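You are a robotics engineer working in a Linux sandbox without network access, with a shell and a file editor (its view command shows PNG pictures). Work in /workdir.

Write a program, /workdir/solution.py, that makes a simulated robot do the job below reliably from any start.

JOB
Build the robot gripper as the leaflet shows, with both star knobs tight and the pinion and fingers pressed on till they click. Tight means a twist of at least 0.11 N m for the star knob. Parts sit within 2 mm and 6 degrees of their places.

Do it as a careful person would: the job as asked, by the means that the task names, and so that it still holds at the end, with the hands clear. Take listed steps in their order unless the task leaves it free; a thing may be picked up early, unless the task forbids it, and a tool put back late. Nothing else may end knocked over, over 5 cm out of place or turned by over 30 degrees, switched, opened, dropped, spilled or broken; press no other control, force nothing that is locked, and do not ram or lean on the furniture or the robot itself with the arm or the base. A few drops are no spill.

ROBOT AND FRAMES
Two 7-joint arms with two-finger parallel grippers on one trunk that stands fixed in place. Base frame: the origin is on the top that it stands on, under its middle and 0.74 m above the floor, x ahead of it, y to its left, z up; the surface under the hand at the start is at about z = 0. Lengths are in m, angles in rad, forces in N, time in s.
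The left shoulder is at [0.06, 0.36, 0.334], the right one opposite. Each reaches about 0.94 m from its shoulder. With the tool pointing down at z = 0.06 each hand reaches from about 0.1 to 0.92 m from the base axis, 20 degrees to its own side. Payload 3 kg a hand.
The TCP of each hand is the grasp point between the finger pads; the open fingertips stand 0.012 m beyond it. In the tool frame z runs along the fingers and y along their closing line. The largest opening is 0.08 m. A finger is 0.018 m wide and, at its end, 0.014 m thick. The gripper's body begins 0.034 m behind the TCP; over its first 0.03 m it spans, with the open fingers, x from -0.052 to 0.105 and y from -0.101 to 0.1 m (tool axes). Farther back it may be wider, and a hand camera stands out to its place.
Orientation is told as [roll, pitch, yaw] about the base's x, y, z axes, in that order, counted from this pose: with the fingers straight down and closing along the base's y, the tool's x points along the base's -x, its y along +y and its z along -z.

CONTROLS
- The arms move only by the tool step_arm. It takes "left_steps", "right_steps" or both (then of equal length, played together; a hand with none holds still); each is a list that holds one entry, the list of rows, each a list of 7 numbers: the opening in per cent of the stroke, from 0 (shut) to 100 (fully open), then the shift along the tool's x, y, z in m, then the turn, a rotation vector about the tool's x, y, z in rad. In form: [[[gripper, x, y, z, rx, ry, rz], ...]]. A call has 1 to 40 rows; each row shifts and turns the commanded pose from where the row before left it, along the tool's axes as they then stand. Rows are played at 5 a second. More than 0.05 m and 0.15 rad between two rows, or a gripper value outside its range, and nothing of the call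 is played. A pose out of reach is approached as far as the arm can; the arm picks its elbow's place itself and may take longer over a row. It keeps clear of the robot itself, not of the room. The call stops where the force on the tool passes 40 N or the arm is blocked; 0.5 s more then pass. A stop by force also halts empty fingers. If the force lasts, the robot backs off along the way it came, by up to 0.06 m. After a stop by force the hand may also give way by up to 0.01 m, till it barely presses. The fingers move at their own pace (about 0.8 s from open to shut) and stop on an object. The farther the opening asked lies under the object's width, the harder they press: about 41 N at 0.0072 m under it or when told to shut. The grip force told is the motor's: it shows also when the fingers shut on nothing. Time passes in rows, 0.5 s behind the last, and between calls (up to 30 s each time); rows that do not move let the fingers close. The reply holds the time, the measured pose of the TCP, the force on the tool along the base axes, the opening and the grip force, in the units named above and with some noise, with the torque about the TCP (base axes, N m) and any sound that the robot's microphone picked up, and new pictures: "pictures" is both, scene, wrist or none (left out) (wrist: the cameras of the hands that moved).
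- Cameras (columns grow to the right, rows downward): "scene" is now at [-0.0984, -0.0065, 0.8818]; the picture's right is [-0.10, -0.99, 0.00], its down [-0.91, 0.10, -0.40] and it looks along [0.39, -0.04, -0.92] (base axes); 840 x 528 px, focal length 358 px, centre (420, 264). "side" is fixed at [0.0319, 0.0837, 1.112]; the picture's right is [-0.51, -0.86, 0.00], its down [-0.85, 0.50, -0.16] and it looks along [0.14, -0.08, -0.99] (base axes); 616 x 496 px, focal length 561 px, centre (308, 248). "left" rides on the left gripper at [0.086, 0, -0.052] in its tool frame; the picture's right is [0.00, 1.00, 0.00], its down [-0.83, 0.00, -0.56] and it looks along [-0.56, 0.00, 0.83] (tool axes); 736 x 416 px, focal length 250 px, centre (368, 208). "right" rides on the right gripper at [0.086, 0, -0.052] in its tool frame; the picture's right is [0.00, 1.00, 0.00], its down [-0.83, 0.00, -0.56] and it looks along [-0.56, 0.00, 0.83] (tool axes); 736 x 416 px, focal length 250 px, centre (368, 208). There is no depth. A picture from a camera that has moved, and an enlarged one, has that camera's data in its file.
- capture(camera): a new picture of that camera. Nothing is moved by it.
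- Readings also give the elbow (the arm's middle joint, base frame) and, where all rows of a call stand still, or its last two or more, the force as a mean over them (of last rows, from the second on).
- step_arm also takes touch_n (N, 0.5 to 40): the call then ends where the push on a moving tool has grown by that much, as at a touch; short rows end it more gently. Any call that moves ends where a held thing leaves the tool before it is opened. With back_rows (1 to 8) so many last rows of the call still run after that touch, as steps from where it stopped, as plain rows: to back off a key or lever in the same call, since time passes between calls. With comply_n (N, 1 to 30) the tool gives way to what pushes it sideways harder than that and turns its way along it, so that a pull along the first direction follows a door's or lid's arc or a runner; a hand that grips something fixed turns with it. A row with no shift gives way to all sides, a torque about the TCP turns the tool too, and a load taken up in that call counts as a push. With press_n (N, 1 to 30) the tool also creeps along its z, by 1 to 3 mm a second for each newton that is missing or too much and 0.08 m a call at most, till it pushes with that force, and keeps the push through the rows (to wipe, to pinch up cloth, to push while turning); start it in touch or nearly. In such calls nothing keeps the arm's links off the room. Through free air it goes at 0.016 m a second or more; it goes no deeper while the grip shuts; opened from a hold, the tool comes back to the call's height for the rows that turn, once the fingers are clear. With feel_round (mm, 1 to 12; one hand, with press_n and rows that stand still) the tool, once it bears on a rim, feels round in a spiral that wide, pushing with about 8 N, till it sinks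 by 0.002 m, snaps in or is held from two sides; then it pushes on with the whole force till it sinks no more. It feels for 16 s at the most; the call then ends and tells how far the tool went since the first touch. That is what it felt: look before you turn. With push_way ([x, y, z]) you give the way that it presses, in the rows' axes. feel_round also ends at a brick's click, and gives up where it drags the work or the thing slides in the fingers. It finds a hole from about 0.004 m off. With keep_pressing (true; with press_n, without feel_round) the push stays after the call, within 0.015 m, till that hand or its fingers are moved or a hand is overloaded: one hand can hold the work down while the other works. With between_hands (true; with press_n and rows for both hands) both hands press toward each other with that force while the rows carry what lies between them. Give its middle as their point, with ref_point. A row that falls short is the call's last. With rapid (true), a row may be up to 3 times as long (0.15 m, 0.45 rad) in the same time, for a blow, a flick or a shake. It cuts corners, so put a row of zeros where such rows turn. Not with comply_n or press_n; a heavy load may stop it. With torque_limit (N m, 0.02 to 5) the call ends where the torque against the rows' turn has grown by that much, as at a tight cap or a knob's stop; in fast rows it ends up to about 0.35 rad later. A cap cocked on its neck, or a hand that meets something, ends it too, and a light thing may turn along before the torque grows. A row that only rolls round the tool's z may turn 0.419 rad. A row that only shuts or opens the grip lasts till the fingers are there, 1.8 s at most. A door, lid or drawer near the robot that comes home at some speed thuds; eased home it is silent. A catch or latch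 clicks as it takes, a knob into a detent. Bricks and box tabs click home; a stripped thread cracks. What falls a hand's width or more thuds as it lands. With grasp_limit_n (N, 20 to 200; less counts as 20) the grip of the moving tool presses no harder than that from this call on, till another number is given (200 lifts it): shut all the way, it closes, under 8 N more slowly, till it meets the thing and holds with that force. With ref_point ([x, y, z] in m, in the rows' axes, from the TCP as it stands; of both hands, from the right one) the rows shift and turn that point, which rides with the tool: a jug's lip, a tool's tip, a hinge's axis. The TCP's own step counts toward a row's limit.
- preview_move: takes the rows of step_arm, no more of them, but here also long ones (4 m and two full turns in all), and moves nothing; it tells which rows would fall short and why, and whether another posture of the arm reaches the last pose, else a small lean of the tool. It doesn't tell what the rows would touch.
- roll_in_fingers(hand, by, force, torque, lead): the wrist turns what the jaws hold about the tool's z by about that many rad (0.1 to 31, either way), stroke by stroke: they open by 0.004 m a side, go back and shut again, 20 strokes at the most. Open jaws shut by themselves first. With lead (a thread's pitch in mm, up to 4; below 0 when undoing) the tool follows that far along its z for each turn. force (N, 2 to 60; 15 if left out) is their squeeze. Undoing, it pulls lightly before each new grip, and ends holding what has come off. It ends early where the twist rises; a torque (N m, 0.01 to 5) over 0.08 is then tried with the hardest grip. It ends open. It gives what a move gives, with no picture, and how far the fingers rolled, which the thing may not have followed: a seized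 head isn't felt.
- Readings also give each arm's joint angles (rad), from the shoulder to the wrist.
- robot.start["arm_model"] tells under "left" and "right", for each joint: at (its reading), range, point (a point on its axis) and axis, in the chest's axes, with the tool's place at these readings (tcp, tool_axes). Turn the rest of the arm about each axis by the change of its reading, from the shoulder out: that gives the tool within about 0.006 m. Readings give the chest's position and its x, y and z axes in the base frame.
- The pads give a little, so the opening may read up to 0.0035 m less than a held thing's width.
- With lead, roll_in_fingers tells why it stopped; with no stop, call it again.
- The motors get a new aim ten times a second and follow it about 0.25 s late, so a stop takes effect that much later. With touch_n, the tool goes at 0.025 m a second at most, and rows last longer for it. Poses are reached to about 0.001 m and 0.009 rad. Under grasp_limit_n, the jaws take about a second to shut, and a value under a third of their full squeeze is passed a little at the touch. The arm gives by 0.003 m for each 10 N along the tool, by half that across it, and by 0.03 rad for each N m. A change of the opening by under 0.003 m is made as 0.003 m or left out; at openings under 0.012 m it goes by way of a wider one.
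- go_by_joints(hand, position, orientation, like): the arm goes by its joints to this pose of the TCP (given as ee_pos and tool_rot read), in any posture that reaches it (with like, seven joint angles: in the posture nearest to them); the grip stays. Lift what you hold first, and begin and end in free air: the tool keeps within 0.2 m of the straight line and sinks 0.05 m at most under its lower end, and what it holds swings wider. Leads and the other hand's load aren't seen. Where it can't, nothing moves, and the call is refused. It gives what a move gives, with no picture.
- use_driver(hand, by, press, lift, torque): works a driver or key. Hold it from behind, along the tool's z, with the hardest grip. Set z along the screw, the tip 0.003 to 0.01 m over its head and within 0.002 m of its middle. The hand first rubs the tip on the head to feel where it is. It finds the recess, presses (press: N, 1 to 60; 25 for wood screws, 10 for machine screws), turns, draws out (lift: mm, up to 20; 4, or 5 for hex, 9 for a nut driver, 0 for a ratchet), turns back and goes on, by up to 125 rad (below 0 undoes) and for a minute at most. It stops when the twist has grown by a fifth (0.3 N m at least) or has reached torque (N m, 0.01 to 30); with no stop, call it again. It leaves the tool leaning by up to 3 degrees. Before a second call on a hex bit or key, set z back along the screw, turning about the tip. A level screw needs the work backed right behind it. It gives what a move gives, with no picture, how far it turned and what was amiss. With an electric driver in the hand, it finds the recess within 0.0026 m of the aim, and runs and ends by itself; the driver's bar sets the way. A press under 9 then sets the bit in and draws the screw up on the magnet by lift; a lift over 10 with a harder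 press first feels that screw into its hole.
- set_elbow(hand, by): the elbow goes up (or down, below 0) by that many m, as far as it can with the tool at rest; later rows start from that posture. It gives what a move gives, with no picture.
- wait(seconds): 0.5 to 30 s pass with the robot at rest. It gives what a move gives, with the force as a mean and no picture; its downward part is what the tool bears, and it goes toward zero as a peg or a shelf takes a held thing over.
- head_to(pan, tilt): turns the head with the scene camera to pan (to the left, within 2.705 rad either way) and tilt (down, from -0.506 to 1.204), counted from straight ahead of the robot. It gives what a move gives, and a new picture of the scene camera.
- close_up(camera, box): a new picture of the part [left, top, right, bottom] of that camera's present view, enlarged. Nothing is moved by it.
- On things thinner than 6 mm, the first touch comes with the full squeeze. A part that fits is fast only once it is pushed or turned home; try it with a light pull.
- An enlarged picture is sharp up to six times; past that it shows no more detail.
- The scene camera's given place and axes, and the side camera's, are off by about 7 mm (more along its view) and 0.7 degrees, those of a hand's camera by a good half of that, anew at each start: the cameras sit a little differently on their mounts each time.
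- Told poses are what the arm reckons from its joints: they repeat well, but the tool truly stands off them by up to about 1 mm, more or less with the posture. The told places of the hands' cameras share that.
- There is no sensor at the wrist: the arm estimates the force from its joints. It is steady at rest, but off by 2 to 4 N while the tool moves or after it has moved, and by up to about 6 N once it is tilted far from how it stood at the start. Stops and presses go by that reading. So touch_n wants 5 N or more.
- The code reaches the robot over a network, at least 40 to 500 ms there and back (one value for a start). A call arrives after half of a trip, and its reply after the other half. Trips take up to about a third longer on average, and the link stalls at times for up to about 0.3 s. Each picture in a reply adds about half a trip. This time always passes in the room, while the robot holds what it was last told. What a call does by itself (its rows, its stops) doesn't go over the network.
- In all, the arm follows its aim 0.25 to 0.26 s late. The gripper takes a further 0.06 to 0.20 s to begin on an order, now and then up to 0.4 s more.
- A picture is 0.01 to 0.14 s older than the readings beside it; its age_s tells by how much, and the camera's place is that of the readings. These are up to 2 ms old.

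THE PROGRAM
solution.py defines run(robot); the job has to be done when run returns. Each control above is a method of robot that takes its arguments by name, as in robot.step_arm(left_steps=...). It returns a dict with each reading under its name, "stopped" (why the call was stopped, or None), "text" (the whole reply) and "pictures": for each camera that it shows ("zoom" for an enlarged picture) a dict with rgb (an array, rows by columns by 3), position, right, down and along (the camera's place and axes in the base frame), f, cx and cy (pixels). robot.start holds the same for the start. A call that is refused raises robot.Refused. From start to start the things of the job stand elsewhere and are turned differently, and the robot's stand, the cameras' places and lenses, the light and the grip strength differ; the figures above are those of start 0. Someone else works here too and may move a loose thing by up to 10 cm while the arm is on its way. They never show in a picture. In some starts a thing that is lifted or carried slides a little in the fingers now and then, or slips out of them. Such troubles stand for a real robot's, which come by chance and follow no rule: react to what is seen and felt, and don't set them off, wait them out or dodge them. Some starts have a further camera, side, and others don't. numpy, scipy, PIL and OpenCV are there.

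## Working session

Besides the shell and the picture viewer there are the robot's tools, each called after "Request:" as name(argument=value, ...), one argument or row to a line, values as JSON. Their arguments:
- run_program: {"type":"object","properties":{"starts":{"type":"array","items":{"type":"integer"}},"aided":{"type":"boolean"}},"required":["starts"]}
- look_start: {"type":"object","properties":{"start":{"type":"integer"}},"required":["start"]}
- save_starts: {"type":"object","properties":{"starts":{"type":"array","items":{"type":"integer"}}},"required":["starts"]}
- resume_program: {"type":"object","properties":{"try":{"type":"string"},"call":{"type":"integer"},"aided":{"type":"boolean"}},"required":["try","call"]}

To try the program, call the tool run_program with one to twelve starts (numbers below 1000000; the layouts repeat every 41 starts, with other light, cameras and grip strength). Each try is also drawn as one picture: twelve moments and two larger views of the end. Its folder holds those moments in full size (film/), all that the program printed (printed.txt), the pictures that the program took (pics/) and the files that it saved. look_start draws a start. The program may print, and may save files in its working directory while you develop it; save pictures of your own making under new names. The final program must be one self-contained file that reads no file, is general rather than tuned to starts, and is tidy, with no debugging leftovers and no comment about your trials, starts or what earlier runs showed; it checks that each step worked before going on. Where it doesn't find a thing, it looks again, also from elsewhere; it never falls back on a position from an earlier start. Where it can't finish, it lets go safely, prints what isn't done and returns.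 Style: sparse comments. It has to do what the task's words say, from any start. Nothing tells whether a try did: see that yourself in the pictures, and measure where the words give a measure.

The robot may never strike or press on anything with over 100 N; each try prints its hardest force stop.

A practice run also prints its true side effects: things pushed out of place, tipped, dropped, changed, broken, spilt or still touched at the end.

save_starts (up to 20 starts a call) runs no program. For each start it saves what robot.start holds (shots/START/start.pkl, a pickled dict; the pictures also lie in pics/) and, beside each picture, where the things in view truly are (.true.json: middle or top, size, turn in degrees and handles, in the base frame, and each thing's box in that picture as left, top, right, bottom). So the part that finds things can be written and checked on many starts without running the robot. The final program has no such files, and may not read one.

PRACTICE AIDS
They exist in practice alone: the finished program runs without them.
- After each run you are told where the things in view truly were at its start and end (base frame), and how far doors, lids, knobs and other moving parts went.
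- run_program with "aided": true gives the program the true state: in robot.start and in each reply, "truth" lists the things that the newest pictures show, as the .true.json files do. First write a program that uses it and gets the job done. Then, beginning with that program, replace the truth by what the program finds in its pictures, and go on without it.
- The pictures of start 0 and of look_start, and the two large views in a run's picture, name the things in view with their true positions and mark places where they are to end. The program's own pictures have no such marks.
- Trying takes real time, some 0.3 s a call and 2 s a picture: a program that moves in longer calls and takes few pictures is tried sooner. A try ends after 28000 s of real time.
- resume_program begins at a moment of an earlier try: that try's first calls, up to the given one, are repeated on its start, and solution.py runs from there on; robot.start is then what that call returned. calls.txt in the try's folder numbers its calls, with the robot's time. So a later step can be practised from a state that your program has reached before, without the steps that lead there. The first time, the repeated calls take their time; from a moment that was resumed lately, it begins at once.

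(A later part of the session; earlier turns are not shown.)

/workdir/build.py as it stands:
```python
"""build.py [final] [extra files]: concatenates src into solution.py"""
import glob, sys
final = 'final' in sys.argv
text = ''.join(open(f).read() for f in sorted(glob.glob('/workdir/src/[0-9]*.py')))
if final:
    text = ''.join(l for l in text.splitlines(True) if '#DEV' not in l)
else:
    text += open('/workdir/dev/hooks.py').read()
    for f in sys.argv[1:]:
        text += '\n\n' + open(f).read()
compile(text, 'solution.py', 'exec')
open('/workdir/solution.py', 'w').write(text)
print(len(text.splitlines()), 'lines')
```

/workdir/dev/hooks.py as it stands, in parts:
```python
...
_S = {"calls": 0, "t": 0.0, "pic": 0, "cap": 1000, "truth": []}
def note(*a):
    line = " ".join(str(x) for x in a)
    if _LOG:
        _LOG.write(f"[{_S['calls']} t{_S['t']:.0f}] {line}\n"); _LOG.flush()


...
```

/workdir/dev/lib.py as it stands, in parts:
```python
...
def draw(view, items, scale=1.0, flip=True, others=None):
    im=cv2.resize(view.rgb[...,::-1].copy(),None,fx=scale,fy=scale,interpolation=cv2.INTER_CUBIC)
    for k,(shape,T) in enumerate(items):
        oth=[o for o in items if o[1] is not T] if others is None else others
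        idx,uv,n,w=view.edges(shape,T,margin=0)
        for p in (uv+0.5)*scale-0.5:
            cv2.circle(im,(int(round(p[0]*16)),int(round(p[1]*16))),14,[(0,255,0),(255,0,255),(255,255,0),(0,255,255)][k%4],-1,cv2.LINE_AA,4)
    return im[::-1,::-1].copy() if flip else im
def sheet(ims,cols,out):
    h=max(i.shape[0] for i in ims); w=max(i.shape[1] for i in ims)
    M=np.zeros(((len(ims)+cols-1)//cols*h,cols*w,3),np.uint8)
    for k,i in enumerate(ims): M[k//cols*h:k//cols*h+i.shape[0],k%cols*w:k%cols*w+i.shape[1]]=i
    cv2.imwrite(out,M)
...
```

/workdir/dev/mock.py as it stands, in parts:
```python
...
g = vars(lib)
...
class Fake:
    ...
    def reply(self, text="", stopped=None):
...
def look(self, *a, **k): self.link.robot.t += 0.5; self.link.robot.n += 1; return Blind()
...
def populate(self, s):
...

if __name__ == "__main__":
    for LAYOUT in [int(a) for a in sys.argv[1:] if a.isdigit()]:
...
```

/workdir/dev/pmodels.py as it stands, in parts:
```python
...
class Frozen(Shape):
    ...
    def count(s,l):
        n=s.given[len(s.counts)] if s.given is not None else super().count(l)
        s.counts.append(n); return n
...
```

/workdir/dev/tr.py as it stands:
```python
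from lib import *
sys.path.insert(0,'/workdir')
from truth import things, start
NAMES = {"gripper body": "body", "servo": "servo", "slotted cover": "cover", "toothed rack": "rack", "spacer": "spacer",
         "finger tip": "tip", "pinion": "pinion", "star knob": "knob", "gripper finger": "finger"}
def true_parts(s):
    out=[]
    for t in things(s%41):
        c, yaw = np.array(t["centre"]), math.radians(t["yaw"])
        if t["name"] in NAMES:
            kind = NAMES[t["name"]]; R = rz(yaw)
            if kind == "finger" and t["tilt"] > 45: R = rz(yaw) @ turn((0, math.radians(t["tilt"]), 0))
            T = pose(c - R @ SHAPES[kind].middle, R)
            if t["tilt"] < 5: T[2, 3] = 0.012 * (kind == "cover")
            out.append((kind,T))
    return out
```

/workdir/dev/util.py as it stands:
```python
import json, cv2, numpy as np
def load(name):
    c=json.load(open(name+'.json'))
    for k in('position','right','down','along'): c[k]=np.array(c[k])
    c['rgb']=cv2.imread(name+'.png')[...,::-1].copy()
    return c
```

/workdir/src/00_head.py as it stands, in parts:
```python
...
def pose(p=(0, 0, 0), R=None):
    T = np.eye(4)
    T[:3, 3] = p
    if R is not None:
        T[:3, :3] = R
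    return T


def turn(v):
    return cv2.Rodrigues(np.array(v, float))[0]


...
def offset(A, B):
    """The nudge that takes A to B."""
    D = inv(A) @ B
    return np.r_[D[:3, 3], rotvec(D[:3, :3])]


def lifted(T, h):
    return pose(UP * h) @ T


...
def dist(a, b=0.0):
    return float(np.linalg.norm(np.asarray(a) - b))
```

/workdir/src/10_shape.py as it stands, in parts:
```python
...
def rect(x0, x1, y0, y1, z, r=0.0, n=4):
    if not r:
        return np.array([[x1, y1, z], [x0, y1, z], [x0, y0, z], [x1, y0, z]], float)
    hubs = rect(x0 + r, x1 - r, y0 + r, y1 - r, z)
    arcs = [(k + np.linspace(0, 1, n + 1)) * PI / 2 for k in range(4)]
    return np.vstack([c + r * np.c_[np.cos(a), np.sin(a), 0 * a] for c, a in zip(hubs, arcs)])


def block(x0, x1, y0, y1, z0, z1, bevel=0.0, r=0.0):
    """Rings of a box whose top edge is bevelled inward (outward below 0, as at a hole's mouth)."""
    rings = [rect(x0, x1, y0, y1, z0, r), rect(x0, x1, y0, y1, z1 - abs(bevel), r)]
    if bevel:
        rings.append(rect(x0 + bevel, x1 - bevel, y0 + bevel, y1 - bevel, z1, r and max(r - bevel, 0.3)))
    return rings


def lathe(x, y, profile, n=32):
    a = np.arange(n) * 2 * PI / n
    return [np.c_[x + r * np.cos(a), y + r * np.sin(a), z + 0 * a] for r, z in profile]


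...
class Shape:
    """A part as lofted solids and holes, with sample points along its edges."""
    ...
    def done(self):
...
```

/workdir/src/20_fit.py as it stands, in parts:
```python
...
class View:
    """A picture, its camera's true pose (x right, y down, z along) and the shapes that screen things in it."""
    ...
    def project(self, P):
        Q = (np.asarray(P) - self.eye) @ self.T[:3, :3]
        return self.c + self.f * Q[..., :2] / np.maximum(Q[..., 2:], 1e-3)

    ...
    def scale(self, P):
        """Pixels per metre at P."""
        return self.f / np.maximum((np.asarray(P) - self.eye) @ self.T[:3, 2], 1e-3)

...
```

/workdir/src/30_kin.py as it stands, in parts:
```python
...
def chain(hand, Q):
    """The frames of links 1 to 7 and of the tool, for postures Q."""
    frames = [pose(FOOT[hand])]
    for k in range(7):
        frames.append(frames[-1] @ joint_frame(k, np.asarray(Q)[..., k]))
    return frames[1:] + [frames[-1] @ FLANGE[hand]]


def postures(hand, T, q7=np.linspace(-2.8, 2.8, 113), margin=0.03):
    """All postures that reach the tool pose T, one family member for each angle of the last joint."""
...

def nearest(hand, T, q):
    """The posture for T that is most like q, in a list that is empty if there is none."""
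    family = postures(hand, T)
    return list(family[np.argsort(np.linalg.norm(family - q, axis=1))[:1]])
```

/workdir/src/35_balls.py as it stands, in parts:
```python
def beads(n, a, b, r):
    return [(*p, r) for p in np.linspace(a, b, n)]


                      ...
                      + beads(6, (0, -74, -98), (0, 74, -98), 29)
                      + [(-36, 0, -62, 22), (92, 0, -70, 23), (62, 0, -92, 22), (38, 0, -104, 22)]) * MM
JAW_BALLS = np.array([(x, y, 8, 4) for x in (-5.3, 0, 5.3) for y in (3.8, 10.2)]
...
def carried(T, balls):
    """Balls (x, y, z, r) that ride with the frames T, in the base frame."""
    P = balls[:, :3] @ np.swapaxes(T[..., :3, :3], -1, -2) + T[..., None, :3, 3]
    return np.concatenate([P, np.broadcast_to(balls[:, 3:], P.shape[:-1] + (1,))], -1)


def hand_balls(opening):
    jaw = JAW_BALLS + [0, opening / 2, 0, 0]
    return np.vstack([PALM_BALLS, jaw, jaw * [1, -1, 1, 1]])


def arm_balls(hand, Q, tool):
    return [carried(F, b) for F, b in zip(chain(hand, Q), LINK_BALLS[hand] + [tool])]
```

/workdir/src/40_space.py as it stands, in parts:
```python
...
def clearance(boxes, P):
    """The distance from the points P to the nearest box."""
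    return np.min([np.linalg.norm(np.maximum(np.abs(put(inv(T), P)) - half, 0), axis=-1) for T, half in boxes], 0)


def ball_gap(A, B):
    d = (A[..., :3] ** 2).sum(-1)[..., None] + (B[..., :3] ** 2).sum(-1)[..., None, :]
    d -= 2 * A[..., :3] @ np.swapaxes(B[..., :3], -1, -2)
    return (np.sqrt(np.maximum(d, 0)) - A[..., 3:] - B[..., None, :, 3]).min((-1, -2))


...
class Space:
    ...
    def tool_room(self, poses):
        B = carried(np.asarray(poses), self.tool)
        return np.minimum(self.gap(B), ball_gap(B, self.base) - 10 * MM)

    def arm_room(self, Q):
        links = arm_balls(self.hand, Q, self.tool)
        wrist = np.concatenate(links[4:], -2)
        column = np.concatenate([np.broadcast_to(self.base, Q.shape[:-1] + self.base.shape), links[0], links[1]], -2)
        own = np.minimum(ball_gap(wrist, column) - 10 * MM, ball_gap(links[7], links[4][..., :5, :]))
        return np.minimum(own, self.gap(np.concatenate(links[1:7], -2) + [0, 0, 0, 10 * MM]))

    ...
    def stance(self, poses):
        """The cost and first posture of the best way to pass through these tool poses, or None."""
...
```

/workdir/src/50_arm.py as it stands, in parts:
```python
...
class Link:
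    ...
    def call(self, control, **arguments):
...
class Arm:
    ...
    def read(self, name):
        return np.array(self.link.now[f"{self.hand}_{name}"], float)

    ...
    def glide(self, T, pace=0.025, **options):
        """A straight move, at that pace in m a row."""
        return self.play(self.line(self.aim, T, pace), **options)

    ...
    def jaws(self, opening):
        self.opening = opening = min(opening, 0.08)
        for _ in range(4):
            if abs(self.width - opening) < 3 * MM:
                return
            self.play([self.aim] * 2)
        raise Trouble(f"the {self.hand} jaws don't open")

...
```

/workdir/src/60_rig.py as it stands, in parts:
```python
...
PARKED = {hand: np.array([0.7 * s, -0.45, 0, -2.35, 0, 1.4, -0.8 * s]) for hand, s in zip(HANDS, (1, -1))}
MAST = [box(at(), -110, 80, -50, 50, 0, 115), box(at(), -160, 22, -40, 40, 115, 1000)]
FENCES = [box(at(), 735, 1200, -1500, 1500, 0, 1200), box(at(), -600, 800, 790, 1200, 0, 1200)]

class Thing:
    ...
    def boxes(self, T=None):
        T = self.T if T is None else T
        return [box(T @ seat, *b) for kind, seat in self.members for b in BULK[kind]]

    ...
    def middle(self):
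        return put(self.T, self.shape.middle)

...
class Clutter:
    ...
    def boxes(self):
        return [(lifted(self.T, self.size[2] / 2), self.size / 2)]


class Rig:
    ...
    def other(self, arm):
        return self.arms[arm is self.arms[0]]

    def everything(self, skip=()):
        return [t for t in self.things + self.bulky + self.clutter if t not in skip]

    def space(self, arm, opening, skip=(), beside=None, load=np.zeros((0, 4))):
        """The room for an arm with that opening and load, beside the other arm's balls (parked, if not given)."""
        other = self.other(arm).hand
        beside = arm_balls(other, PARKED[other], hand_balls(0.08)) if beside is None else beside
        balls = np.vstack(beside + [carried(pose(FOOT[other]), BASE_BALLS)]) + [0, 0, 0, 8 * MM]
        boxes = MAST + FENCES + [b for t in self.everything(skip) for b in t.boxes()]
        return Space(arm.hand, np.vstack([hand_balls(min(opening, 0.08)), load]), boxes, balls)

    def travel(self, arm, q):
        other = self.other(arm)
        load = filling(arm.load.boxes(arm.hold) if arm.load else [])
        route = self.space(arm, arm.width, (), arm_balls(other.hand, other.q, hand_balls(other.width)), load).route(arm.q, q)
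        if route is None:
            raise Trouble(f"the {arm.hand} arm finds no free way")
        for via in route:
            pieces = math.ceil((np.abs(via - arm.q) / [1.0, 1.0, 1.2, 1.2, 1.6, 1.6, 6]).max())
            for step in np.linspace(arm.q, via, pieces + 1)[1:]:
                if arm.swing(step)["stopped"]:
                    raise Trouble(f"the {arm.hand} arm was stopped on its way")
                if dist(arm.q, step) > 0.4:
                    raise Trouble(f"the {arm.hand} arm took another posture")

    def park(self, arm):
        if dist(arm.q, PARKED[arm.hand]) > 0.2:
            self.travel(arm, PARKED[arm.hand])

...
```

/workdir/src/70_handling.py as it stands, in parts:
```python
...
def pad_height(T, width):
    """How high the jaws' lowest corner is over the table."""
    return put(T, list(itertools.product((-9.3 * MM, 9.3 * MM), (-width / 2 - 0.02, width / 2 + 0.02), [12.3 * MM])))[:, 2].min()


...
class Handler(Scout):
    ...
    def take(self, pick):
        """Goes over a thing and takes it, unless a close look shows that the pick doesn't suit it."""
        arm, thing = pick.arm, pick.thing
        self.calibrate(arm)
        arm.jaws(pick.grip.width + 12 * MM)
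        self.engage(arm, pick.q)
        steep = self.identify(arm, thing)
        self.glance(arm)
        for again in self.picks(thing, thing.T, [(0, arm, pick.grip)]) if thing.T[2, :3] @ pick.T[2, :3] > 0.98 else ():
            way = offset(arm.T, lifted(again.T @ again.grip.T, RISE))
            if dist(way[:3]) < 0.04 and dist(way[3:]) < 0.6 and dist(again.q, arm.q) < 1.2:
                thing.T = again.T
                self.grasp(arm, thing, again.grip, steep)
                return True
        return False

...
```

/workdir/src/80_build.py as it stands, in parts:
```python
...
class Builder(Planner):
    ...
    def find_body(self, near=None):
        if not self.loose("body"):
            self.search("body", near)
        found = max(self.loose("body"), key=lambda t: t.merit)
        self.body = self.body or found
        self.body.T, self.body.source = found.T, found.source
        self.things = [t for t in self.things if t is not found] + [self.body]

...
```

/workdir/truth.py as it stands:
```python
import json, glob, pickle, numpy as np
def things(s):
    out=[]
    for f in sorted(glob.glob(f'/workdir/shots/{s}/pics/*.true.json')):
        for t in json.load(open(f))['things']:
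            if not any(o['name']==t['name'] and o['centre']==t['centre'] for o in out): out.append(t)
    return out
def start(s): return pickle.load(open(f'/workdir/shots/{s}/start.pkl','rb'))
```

View /workdir/v/a.png

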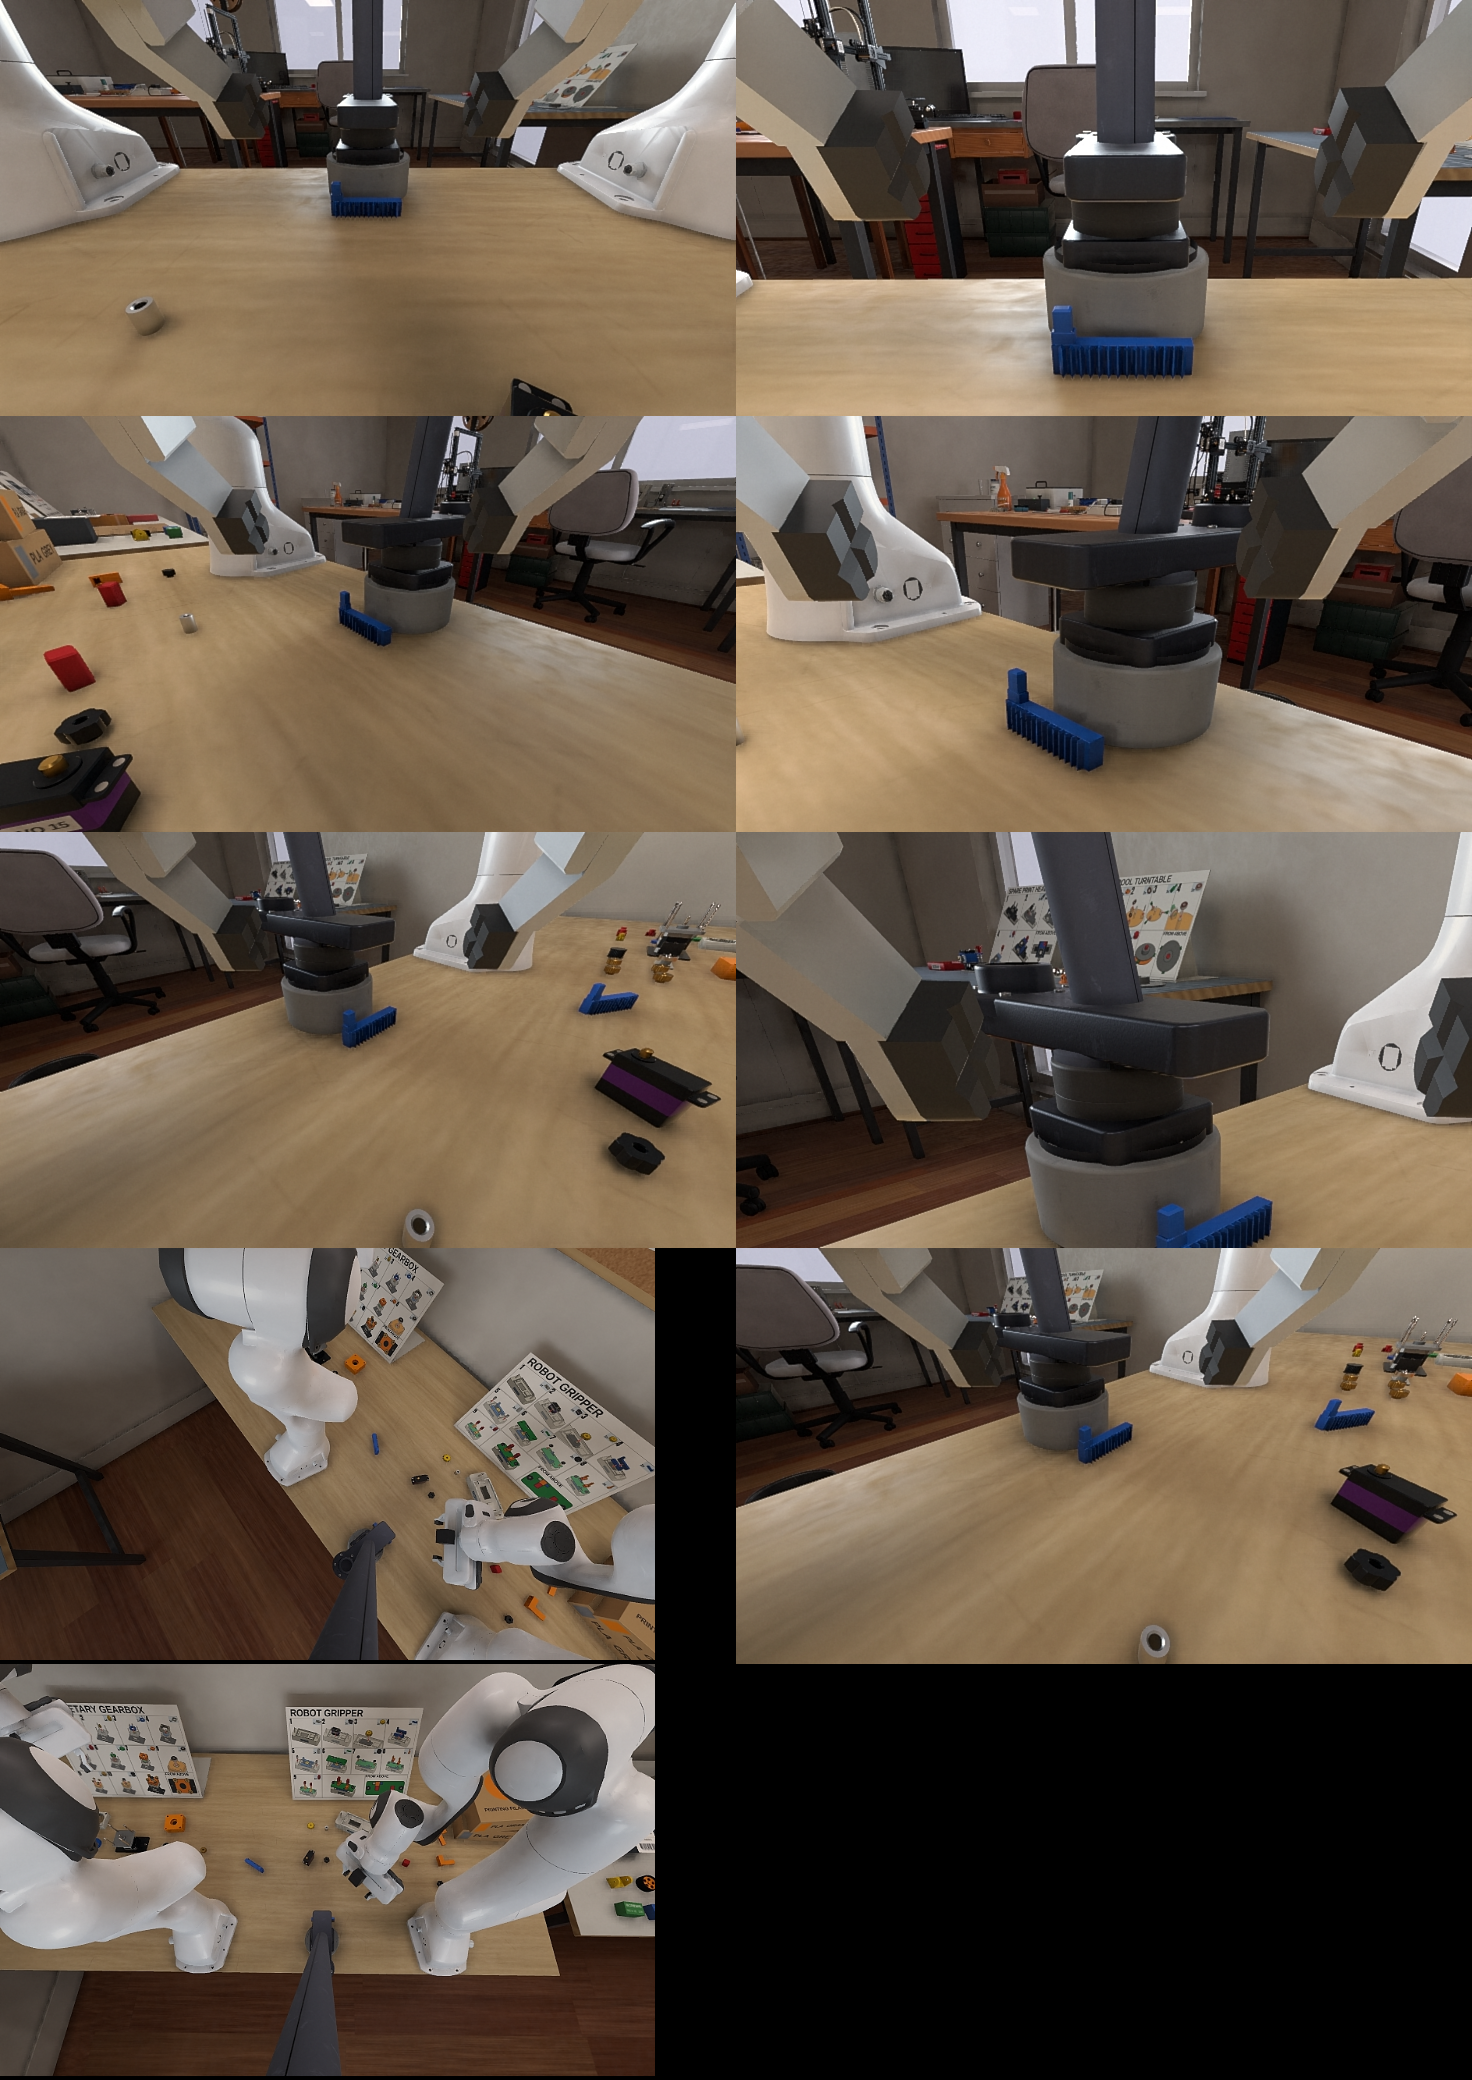

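```bash
cd /workdir && cat > dev/t26.py <<'E'
from lib import *
from tr import true_parts
m=Shape(3).add(lathe(0,0,[(49,0),(49,42)])).add(block(-37,37,-37,37,42,60)).add(lathe(0,0,[(35,60),(35,84)])).add(block(-75,75,-25,25,84,104))
m.add([rect(-30,15,-15,15,104),rect(-55,-10,-15,15,304)]).done()
ims=[]
rack=[T for k,T in true_parts(0) if k=='rack'][1]
for n in ('012_zoom','015_zoom','020_zoom','014_right'):
    v=View(load('runs/020_start0/pics/'+n))
    ims.append(draw(v,[(m,np.eye(4)),(SHAPES['rack'],rack)],1.0))
sheet(ims,2,'v/a.png')
E
cd dev && sed -i "s#'runs/#'/workdir/runs/#; s#'v/a.png#'/workdir/v/a.png#" t26.py && python t26.py; grep -n "swing\|go_by" ../runs/020_start0/log.txt | sed -n 8,20p | cut -c1-200
```

```text
14:[15 t24]    swing right [ 0.22  0.14  0.46 -2.78 -2.2   3.56  1.4 ] miss 0.044 0.5 
16:[21 t31]    swing right [ 0.82  0.06  0.12 -2.78 -1.1   3.16  0.11] miss 0.046 0.5 
17:[22 t34]    swing right [ 1.38 -0.02 -0.18 -2.77 -0.01  2.75 -1.15] miss 0.58 0.5 
19:[23 t35]    swing right [ 0.62 -0.06  0.37 -2.62  0.04  2.57 -1.4 ] miss 0.077 0.4 
20:[24 t38]    swing right [ 0.81 -0.02  0.4  -2.77  0.02  2.75  0.4 ] miss 0.065 0.1 
```

View /workdir/v/a.png

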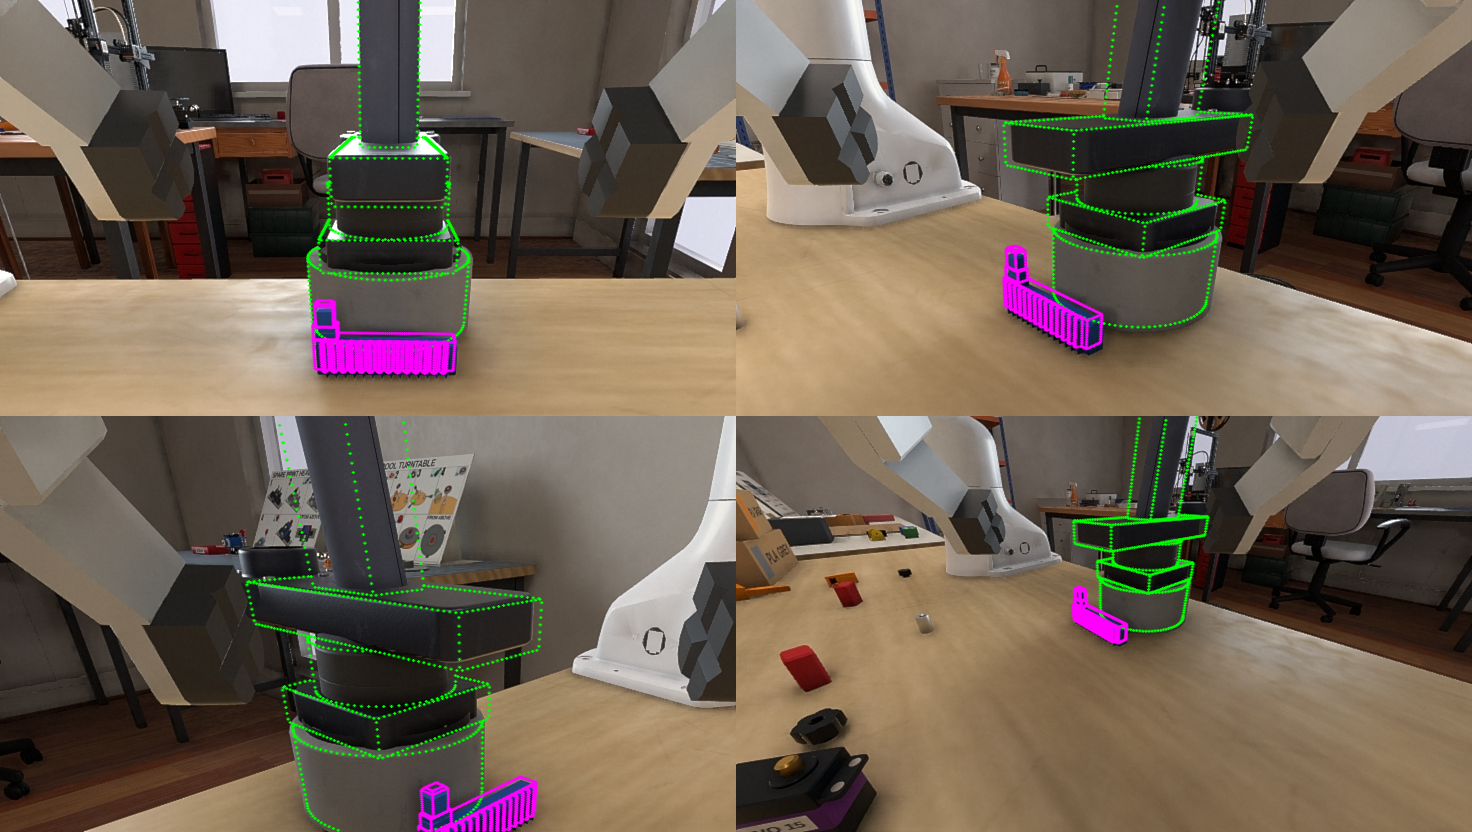

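```bash
cd /workdir && python - <<'E'
def sub(f,a,b):
    s=open(f).read(); assert s.count(a)==1,(f,a,s.count(a)); open(f,'w').write(s.replace(a,b))
sub('src/60_rig.py','''MAST = [box(at(), -110, 80, -50, 50, 0, 115), box(at(), -160, 22, -40, 40, 115, 1000)]
''','''MAST = ([box(at(yaw=k * PI / 4), -49, 49, -20, 20, 0, 60) for k in range(4)]
        + [box(at(), -34, 34, -34, 34, 60, 84), box(at(), -110, 75, -25, 25, 84, 107),
           box(pose((0, 0, 0.104), turn((0, -0.11, 0))), -40, 16, -22, 22, 0, 900), box(at(), -200, -20, -70, 70, 780, 1000)])
''')
sub('src/60_rig.py','''                if dist(arm.q, step) > 0.4:
''','''                if apart(arm.hand, arm.q, step) > 0.08:
''')
sub('src/70_handling.py','dist(again.q, arm.q) < 1.2','apart(arm.hand, again.q, arm.q) < 0.2')
sub('src/30_kin.py','''def nearest(hand''','''def apart(hand, a, b):
    """How far the joints stand apart in two postures, at the most."""
    return np.linalg.norm((np.array(chain(hand, a)) - chain(hand, b))[:, :3, 3], axis=1).max()


def nearest(hand''')
E
cat > dev/x5.py <<'E'
def run(robot):
    _S["cap"] = 150
    job = Job(robot)
    job.clutter = [Clutter(at(600), (0.44, 2.4, 0.29))]
    for arm in job.arms: arm.glide(pose((-0.04, 0, max(0.36 - arm.T[2, 3], 0))) @ arm.T)
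    for arm in job.arms: job.park(arm)
    job.clutter = [Clutter(at(700), (0.44, 2.4, 0.29)), Clutter(at(340), (0.3, 2.4, 0.065))]
    L, R = job.arms
    def go(arm, T):
        o = job.other(arm)
        st = job.space(arm, 0.08, (), arm_balls(o.hand, o.q, hand_balls(0.08))).stance([T])
        if not st: note("no stance"); return False
        try: job.travel(arm, st[1])
        except Trouble as t: note(t); return False
        return True
    go(R, pose((0.3, -0.15, 0.14), DOWN))
    go(L, pose((0.3, 0.12, 0.14), rz(-PI / 2) @ turn((0, -0.9, 0)) @ DOWN))
    R.jaws(0.03)
    for yaw in (0, PI / 2, -PI / 2, -PI / 4):
        go(R, pose((0.3, -0.15, 0.14), rz(yaw) @ DOWN))
        v = L.look(put(R.T, np.array([[0.11, 0.11, 0.015], [-0.11, -0.11, -0.2], [0.11, -0.11, -0.2], [-0.11, 0.11, 0.015]])), 0.0)
        im = v.rgb[..., ::-1].copy()
        cv2.imwrite(f"raw{_S['calls']}.png", im[::-1, ::-1])
        for b in np.vstack(arm_balls("right", R.q, hand_balls(R.width))[6:]):
            cv2.circle(im, tuple(int(x) for x in v.project(b[:3])), int(b[3] * v.scale(b[:3])), (0, 255, 0), 1, cv2.LINE_AA)
        cv2.imwrite(f"hand{_S['calls']}.png", im[::-1, ::-1])
    go(L, PARKED and chain("left", PARKED["left"])[7])
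    arm = R
    for yaw in (PI, 0):
        if go(arm, pose((0.22, 0, 0.12), rz(yaw) @ DOWN)):
            for y, z in ((0, 0.03), (0, 0.12), (0, 0.25), (-0.04, 0.03), (-0.08, 0.03)):
                path = [arm.T, pose((0.18, y, z), arm.T[:3, :3])] + [pose((x, y, z), arm.T[:3, :3]) for x in np.arange(0.17, -0.05, -0.01)]
                rows = [[20.0, *offset(a, b).tolist()] for a, b in zip(path, path[1:])]
                r = job.link.call("preview_move", right_steps=[rows])
                note("probe", round(yaw, 2), y, z, r["text"][r["text"].find("("):][:200].replace("\n", " | "))
E
python build.py dev/x5.py
```

```text
2156 lines
```

Request:
run_program(
  starts=[0],
)

```text
start 0: the program ran to its end; ended at 49 s after 32 calls; force stops 0; side effects: none; picture: runs/021_start0/film.png
truly, at the start (base frame, m): gripper body middle [0.396, -0.115, 0.03], turned -116.0 degrees; servo middle [0.271, 0.049, 0.021], turned 151.0 degrees; slotted cover middle [0.425, -0.285, 0.015], turned -90.0 degrees; toothed rack middle [0.246, 0.23, 0.018], turned -123.0 degrees; spacer middle [0.201, -0.124, 0.009], turned 68.0 degrees; finger tip middle [0.261, -0.278, 0.014], turned -22.0 degrees; toothed rack middle [0.068, -0.002, 0.018], turned -91.0 degrees; spacer middle [0.39, -0.009, 0.009], turned 119.0 degrees; finger tip middle [0.28, -0.085, 0.014], turned -166.0 degrees; pinion middle [0.403, 0.047, 0.004], turned 137.0 degrees; star knob middle [0.191, -0.385, 0.007], turned -120.0 degrees; gripper finger middle [0.276, -0.418, 0.007], turned -81.0 degrees; star knob middle [0.27, -0.011, 0.007], turned 101.0 degrees; gripper finger middle [0.363, -0.419, 0.007], turned -159.0 degrees; leaflet middle [0.612, -0.09, 0.133], turned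 -89.0 degrees; carton of orange filament middle [0.46, -0.576, 0.105], turned -85.0 degrees
truly, at the end (base frame, m): gripper body middle [0.396, -0.115, 0.03], turned -116.0 degrees; servo middle [0.271, 0.049, 0.021], turned 151.0 degrees; slotted cover middle [0.425, -0.285, 0.015], turned -90.0 degrees; toothed rack middle [0.246, 0.23, 0.018], turned -123.0 degrees; spacer middle [0.201, -0.124, 0.009], turned 68.0 degrees; finger tip middle [0.261, -0.278, 0.014], turned -22.0 degrees; toothed rack middle [0.068, -0.002, 0.018], turned -91.0 degrees; spacer middle [0.39, -0.009, 0.009], turned 119.0 degrees; finger tip middle [0.28, -0.085, 0.014], turned -166.0 degrees; pinion middle [0.403, 0.047, 0.004], turned 137.0 degrees; star knob middle [0.191, -0.385, 0.007], turned -120.0 degrees; gripper finger middle [0.276, -0.418, 0.007], turned -81.0 degrees; star knob middle [0.27, -0.011, 0.007], turned 101.0 degrees; gripper finger middle [0.363, -0.419, 0.007], turned -159.0 degrees; thumb nut middle [0.3, 0.47, 0.007], turned -90.0 degrees; gearbox cover middle [0.4, 0.525, 0.012], turned -85.0 degrees
```

```bash
cd /workdir; grep  "probe\|no stance\|arm" runs/021_start0/log.txt | grep -v "> prev" | cut -c1-220 | head -30; python - <<'E'
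import sys,glob
sys.path.insert(0,'dev')
from lib import *
fs=sorted(glob.glob('runs/021_start0/hand*.png'))
print(fs)
sheet([cv2.imread(f) for f in fs],2,'v/a.png')
E
```

```text
[22 t43] probe 3.14 0 0.03 (row 11: the arm would meet the robot's body; short by 0.006 m and 0.0 rad; no clear posture reaches the last pose from here)
[23 t43] probe 3.14 0 0.12 (row 14: the arm would meet the robot's body; short by 0.007 m and 0.0 rad; no clear posture reaches the last pose from here; it does with the tool turned by [0.367, -0.367, 0.0] rad about the 
[24 t43] probe 3.14 0 0.25 (row 17: the arm would meet the robot's body; short by 0.009 m and 0.0 rad; no clear posture reaches the last pose from here)
[25 t43] probe 3.14 -0.04 0.03 (row 12: the arm would meet the robot's body; short by 0.006 m and 0.0 rad; no clear posture reaches the last pose from here)
[26 t43] probe 3.14 -0.08 0.03 (row 14: the arm would meet the robot's body; short by 0.005 m and 0.0 rad; no clear posture reaches the last pose from here; it does with the tool turned by [0.192, -0.192, 0.0] rad about 
[28 t48] probe 0 0 0.03 (row 6: the arm would meet the robot's body; short by 0.008 m and 0.0 rad; no clear posture reaches the last pose from here)
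[29 t48] probe 0 0 0.12 (row 8: the arm would meet the robot's body; short by 0.01 m and 0.0 rad; no clear posture reaches the last pose from here)
[30 t48] probe 0 0 0.25 (row 12: the arm would meet the robot's body; short by 0.011 m and 0.0 rad; no clear posture reaches the last pose from here)
[31 t48] probe 0 -0.04 0.03 (row 8: the arm would meet the robot's body; short by 0.013 m and 0.0 rad; no clear posture reaches the last pose from here)
[32 t48] probe 0 -0.08 0.03 (row 15: the arm would meet the robot's body; short by 0.012 m and 0.0 rad; no clear posture reaches the last pose from here; it does with the tool turned by [0.192, -0.192, 0.0] rad about the
['runs/021_start0/hand11.png', 'runs/021_start0/hand13.png', 'runs/021_start0/hand15.png', 'runs/021_start0/hand17.png']
```

View /workdir/v/a.png

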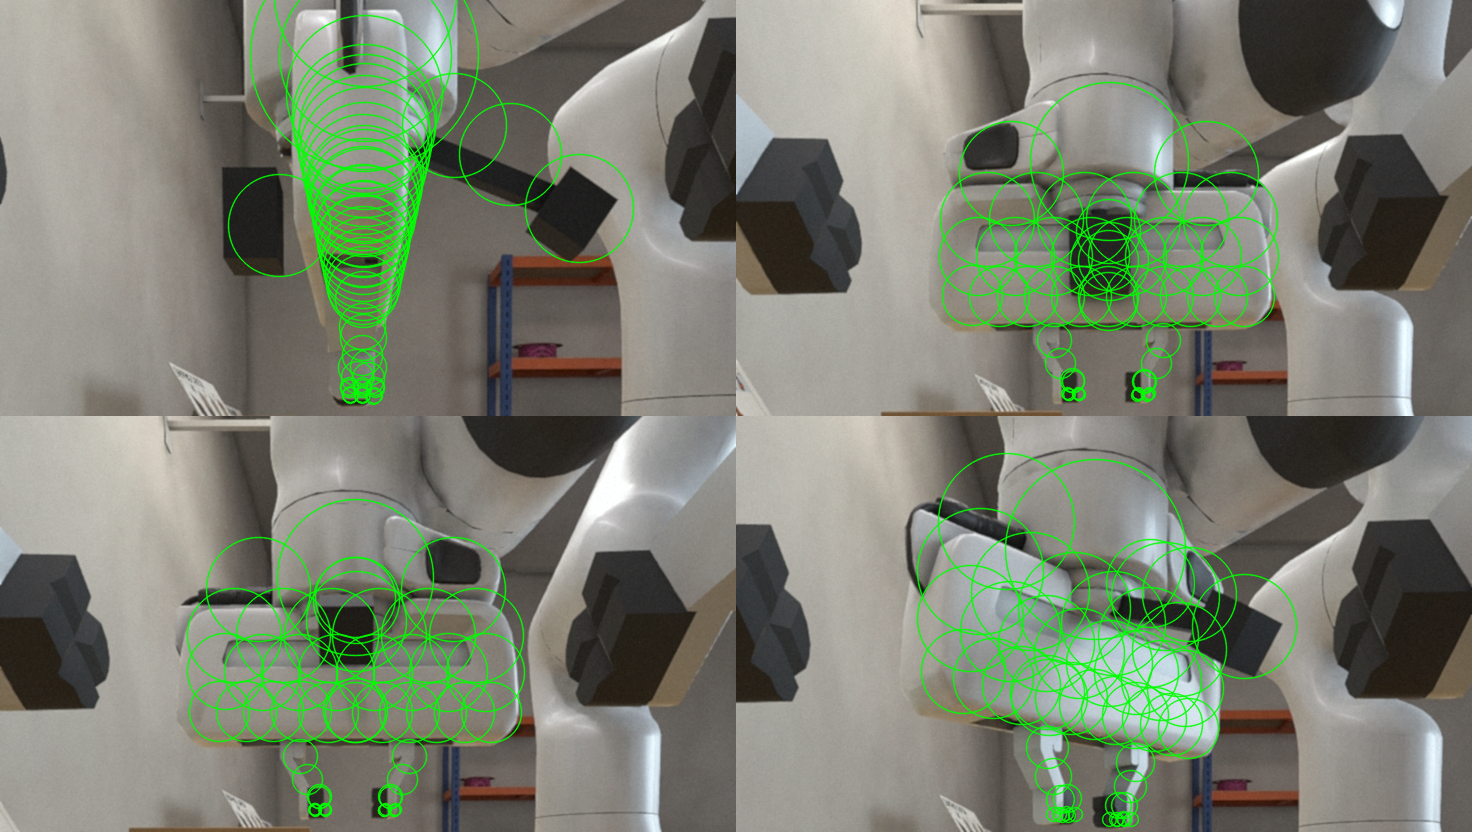

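```bash
cd /workdir && python - <<'E'
def sub(f,a,b):
    s=open(f).read(); assert s.count(a)==1,(f,a,s.count(a)); open(f,'w').write(s.replace(a,b))
sub('src/35_balls.py','[(-36, 0, -62, 22), (92,','beads(2, (-41, 0, -55), (-41, 0, -74), 19) + [(92,')
E
cat > dev/diag.py <<'E'
from mock import *
import mock
def why(job, arm, thing, G, width):
    sp = job.space(arm, width + 0.012, [thing])
    path = [pose(UP * RISE * k) @ G for k in np.linspace(1, 0, 6)]
    room = sp.tool_room(path).min()
    if room <= MM:
        B = carried(np.array(path), sp.tool)
        best = min([(float((clearance(t.boxes(), B[..., :3]) - B[..., 3]).min()), t.kind) for t in job.everything([thing])]
                   + [(float((clearance(MAST, B[..., :3]) - B[..., 3]).min()), "mast"), (float(ball_gap(B, sp.base).min() - 0.01), "ownbase"), (float(ball_gap(B, sp.balls).min()), "otherarm"), (float((B[..., 2] - B[..., 3]).min() + 0.002), "floor")])
        return f"{best[1]}{best[0]*1000:.0f}"
    f = [postures(arm.hand, T, margin=0.05) for T in (path[0], path[-1])]
    if not all(len(x) for x in f): return "reach"
    if not sp.stance([path[0], path[-1]]): return f"armroom{sp.arm_room(f[1]).max()*1000:.0f}"
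    return "OK"
def make(s):
    Fake.held = {}; job = Job(Fake(s)); populate(job, s)
    for a in job.arms: job.link.robot.q[a.hand] = PARKED[a.hand].copy()
    job.link.now = job.link.robot.reply(); job.find_body()
    return job
if __name__ == "__main__":
    for s in map(int, sys.argv[1:]):
        job = make(s)
        for t in job.things:
            if t.kind == "body" or not t.upright: continue
            res = {a.hand[0]: [why(job, a, t, lifted(G, max(MM - pad_height(G, g.width), 0)), g.width) for g in FITS[t.kind].grips[:4 if t.kind=="tip" else 1 if t.kind in SPINS else 2] for k in range(0, SPINS.get(t.kind, 1), 2 if SPINS.get(t.kind,1) > 8 else 1) for G in [t.T @ at(yaw=2 * PI * k / SPINS.get(t.kind, 1)) @ g.T]] for a in job.arms}
            if not all("OK" in r for r in res.values()): print(s, t.kind, np.round(t.middle[:2], 2), {k: ("OK" if "OK" in v else sorted(set(v))[:4]) for k, v in res.items()})
E
cd dev && python diag.py 1 2 3 5 6 11 2>&1 | cut -c1-200
```

```text
1 servo [ 0.22 -0.39] {'l': ['otherarm-0'], 'r': ['ownbase-2']}
1 spacer [ 0.49 -0.4 ] {'l': ['carton-4', 'leaflet-13', 'leaflet-16', 'reach'], 'r': 'OK'}
1 tip [ 0.16 -0.16] {'l': 'OK', 'r': ['armroom36', 'armroom47', 'armroom85']}
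1 tip [ 0.44 -0.47] {'l': ['carton-17', 'carton-23', 'carton-29'], 'r': ['carton-17', 'carton-23', 'carton-29']}
1 knob [ 0.26 -0.28] {'l': 'OK', 'r': ['armroom35', 'armroom39', 'armroom62', 'armroom74']}
2 servo [ 0.15 -0.63] {'l': ['reach'], 'r': 'OK'}
2 cover [ 0.43 -0.72] {'l': ['leaflet-18'], 'r': ['leaflet-18']}
2 rack [ 0.38 -0.39] {'l': ['reach'], 'r': 'OK'}
2 tip [ 0.42 -0.55] {'l': ['reach'], 'r': 'OK'}
2 spacer [ 0.46 -0.52] {'l': ['leaflet-19', 'leaflet-23', 'leaflet-3', 'leaflet-7'], 'r': 'OK'}
2 tip [ 0.3  -0.69] {'l': ['reach'], 'r': 'OK'}
2 pinion [ 0.15 -0.27] {'l': ['armroom-30', 'otherarm-17', 'otherarm-19', 'otherarm-2'], 'r': ['ownbase-19', 'ownbase-21', 'ownbase-4', 'ownbase-45']}
2 knob [ 0.08 -0.54] {'l': ['otherarm-3', 'reach'], 'r': ['armroom24', 'armroom45', 'armroom7', 'ownbase-5']}
2 knob [ 0.26 -0.61] {'l': ['body-7', 'reach'], 'r': 'OK'}
3 servo [0.16 0.24] {'l': ['armroom10'], 'r': ['armroom-24']}
3 rack [0.22 0.16] {'l': ['armroom55'], 'r': 'OK'}
3 tip [ 0.39 -0.25] {'l': ['leaflet-4', 'leaflet-7', 'leaflet1'], 'r': ['leaflet-4', 'leaflet-7', 'leaflet1']}
3 pinion [0.06 0.18] {'l': ['armroom37', 'armroom5', 'ownbase-1', 'ownbase-12'], 'r': 'OK'}
3 knob [0.13 0.02] {'l': ['mast-10', 'mast-20', 'mast-24', 'mast-7'], 'r': ['mast-10', 'mast-20', 'mast-24', 'mast-7']}
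5 servo [0.12 0.03] {'l': 'OK', 'r': ['armroom22', 'mast-6']}
5 rack [0.1 0.2] {'l': ['ownbase-2'], 'r': ['otherarm0']}
5 spacer [ 0.5  -0.04] {'l': ['leaflet-12', 'leaflet-14', 'leaflet-2', 'leaflet-23'], 'r': ['leaflet-12', 'leaflet-14', 'leaflet-2', 'leaflet-23']}
5 tip [ 0.22 -0.2 ] {'l': 'OK', 'r': ['armroom20', 'armroom63']}
5 rack [0.22 0.13] {'l': ['armroom87'], 'r': 'OK'}
5 spacer [0.31 0.43] {'l': 'OK', 'r': ['reach']}
6 cover [ 0.38 -0.32] {'l': ['leaflet-9'], 'r': ['leaflet-9']}
6 rack [ 0.26 -0.3 ] {'l': 'OK', 'r': ['armroom67', 'armroom93']}
6 tip [ 0.22 -0.18] {'l': 'OK', 'r': ['armroom64', 'armroom73', 'armroom84']}
6 tip [ 0.3  -0.44] {'l': ['carton-16', 'carton-23', 'reach'], 'r': ['armroom26', 'carton-16', 'carton-23']}
6 knob [ 0.37 -0.43] {'l': ['carton-13', 'carton-23', 'reach'], 'r': 'OK'}
11 servo [0.48 0.14] {'l': ['leaflet-19'], 'r': ['leaflet-19']}
11 spacer [0.21 0.35] {'l': ['armroom25', 'body-6', 'ownbase-15', 'ownbase-23'], 'r': ['armroom5', 'body-6', 'otherarm-13', 'otherarm-21']}
```

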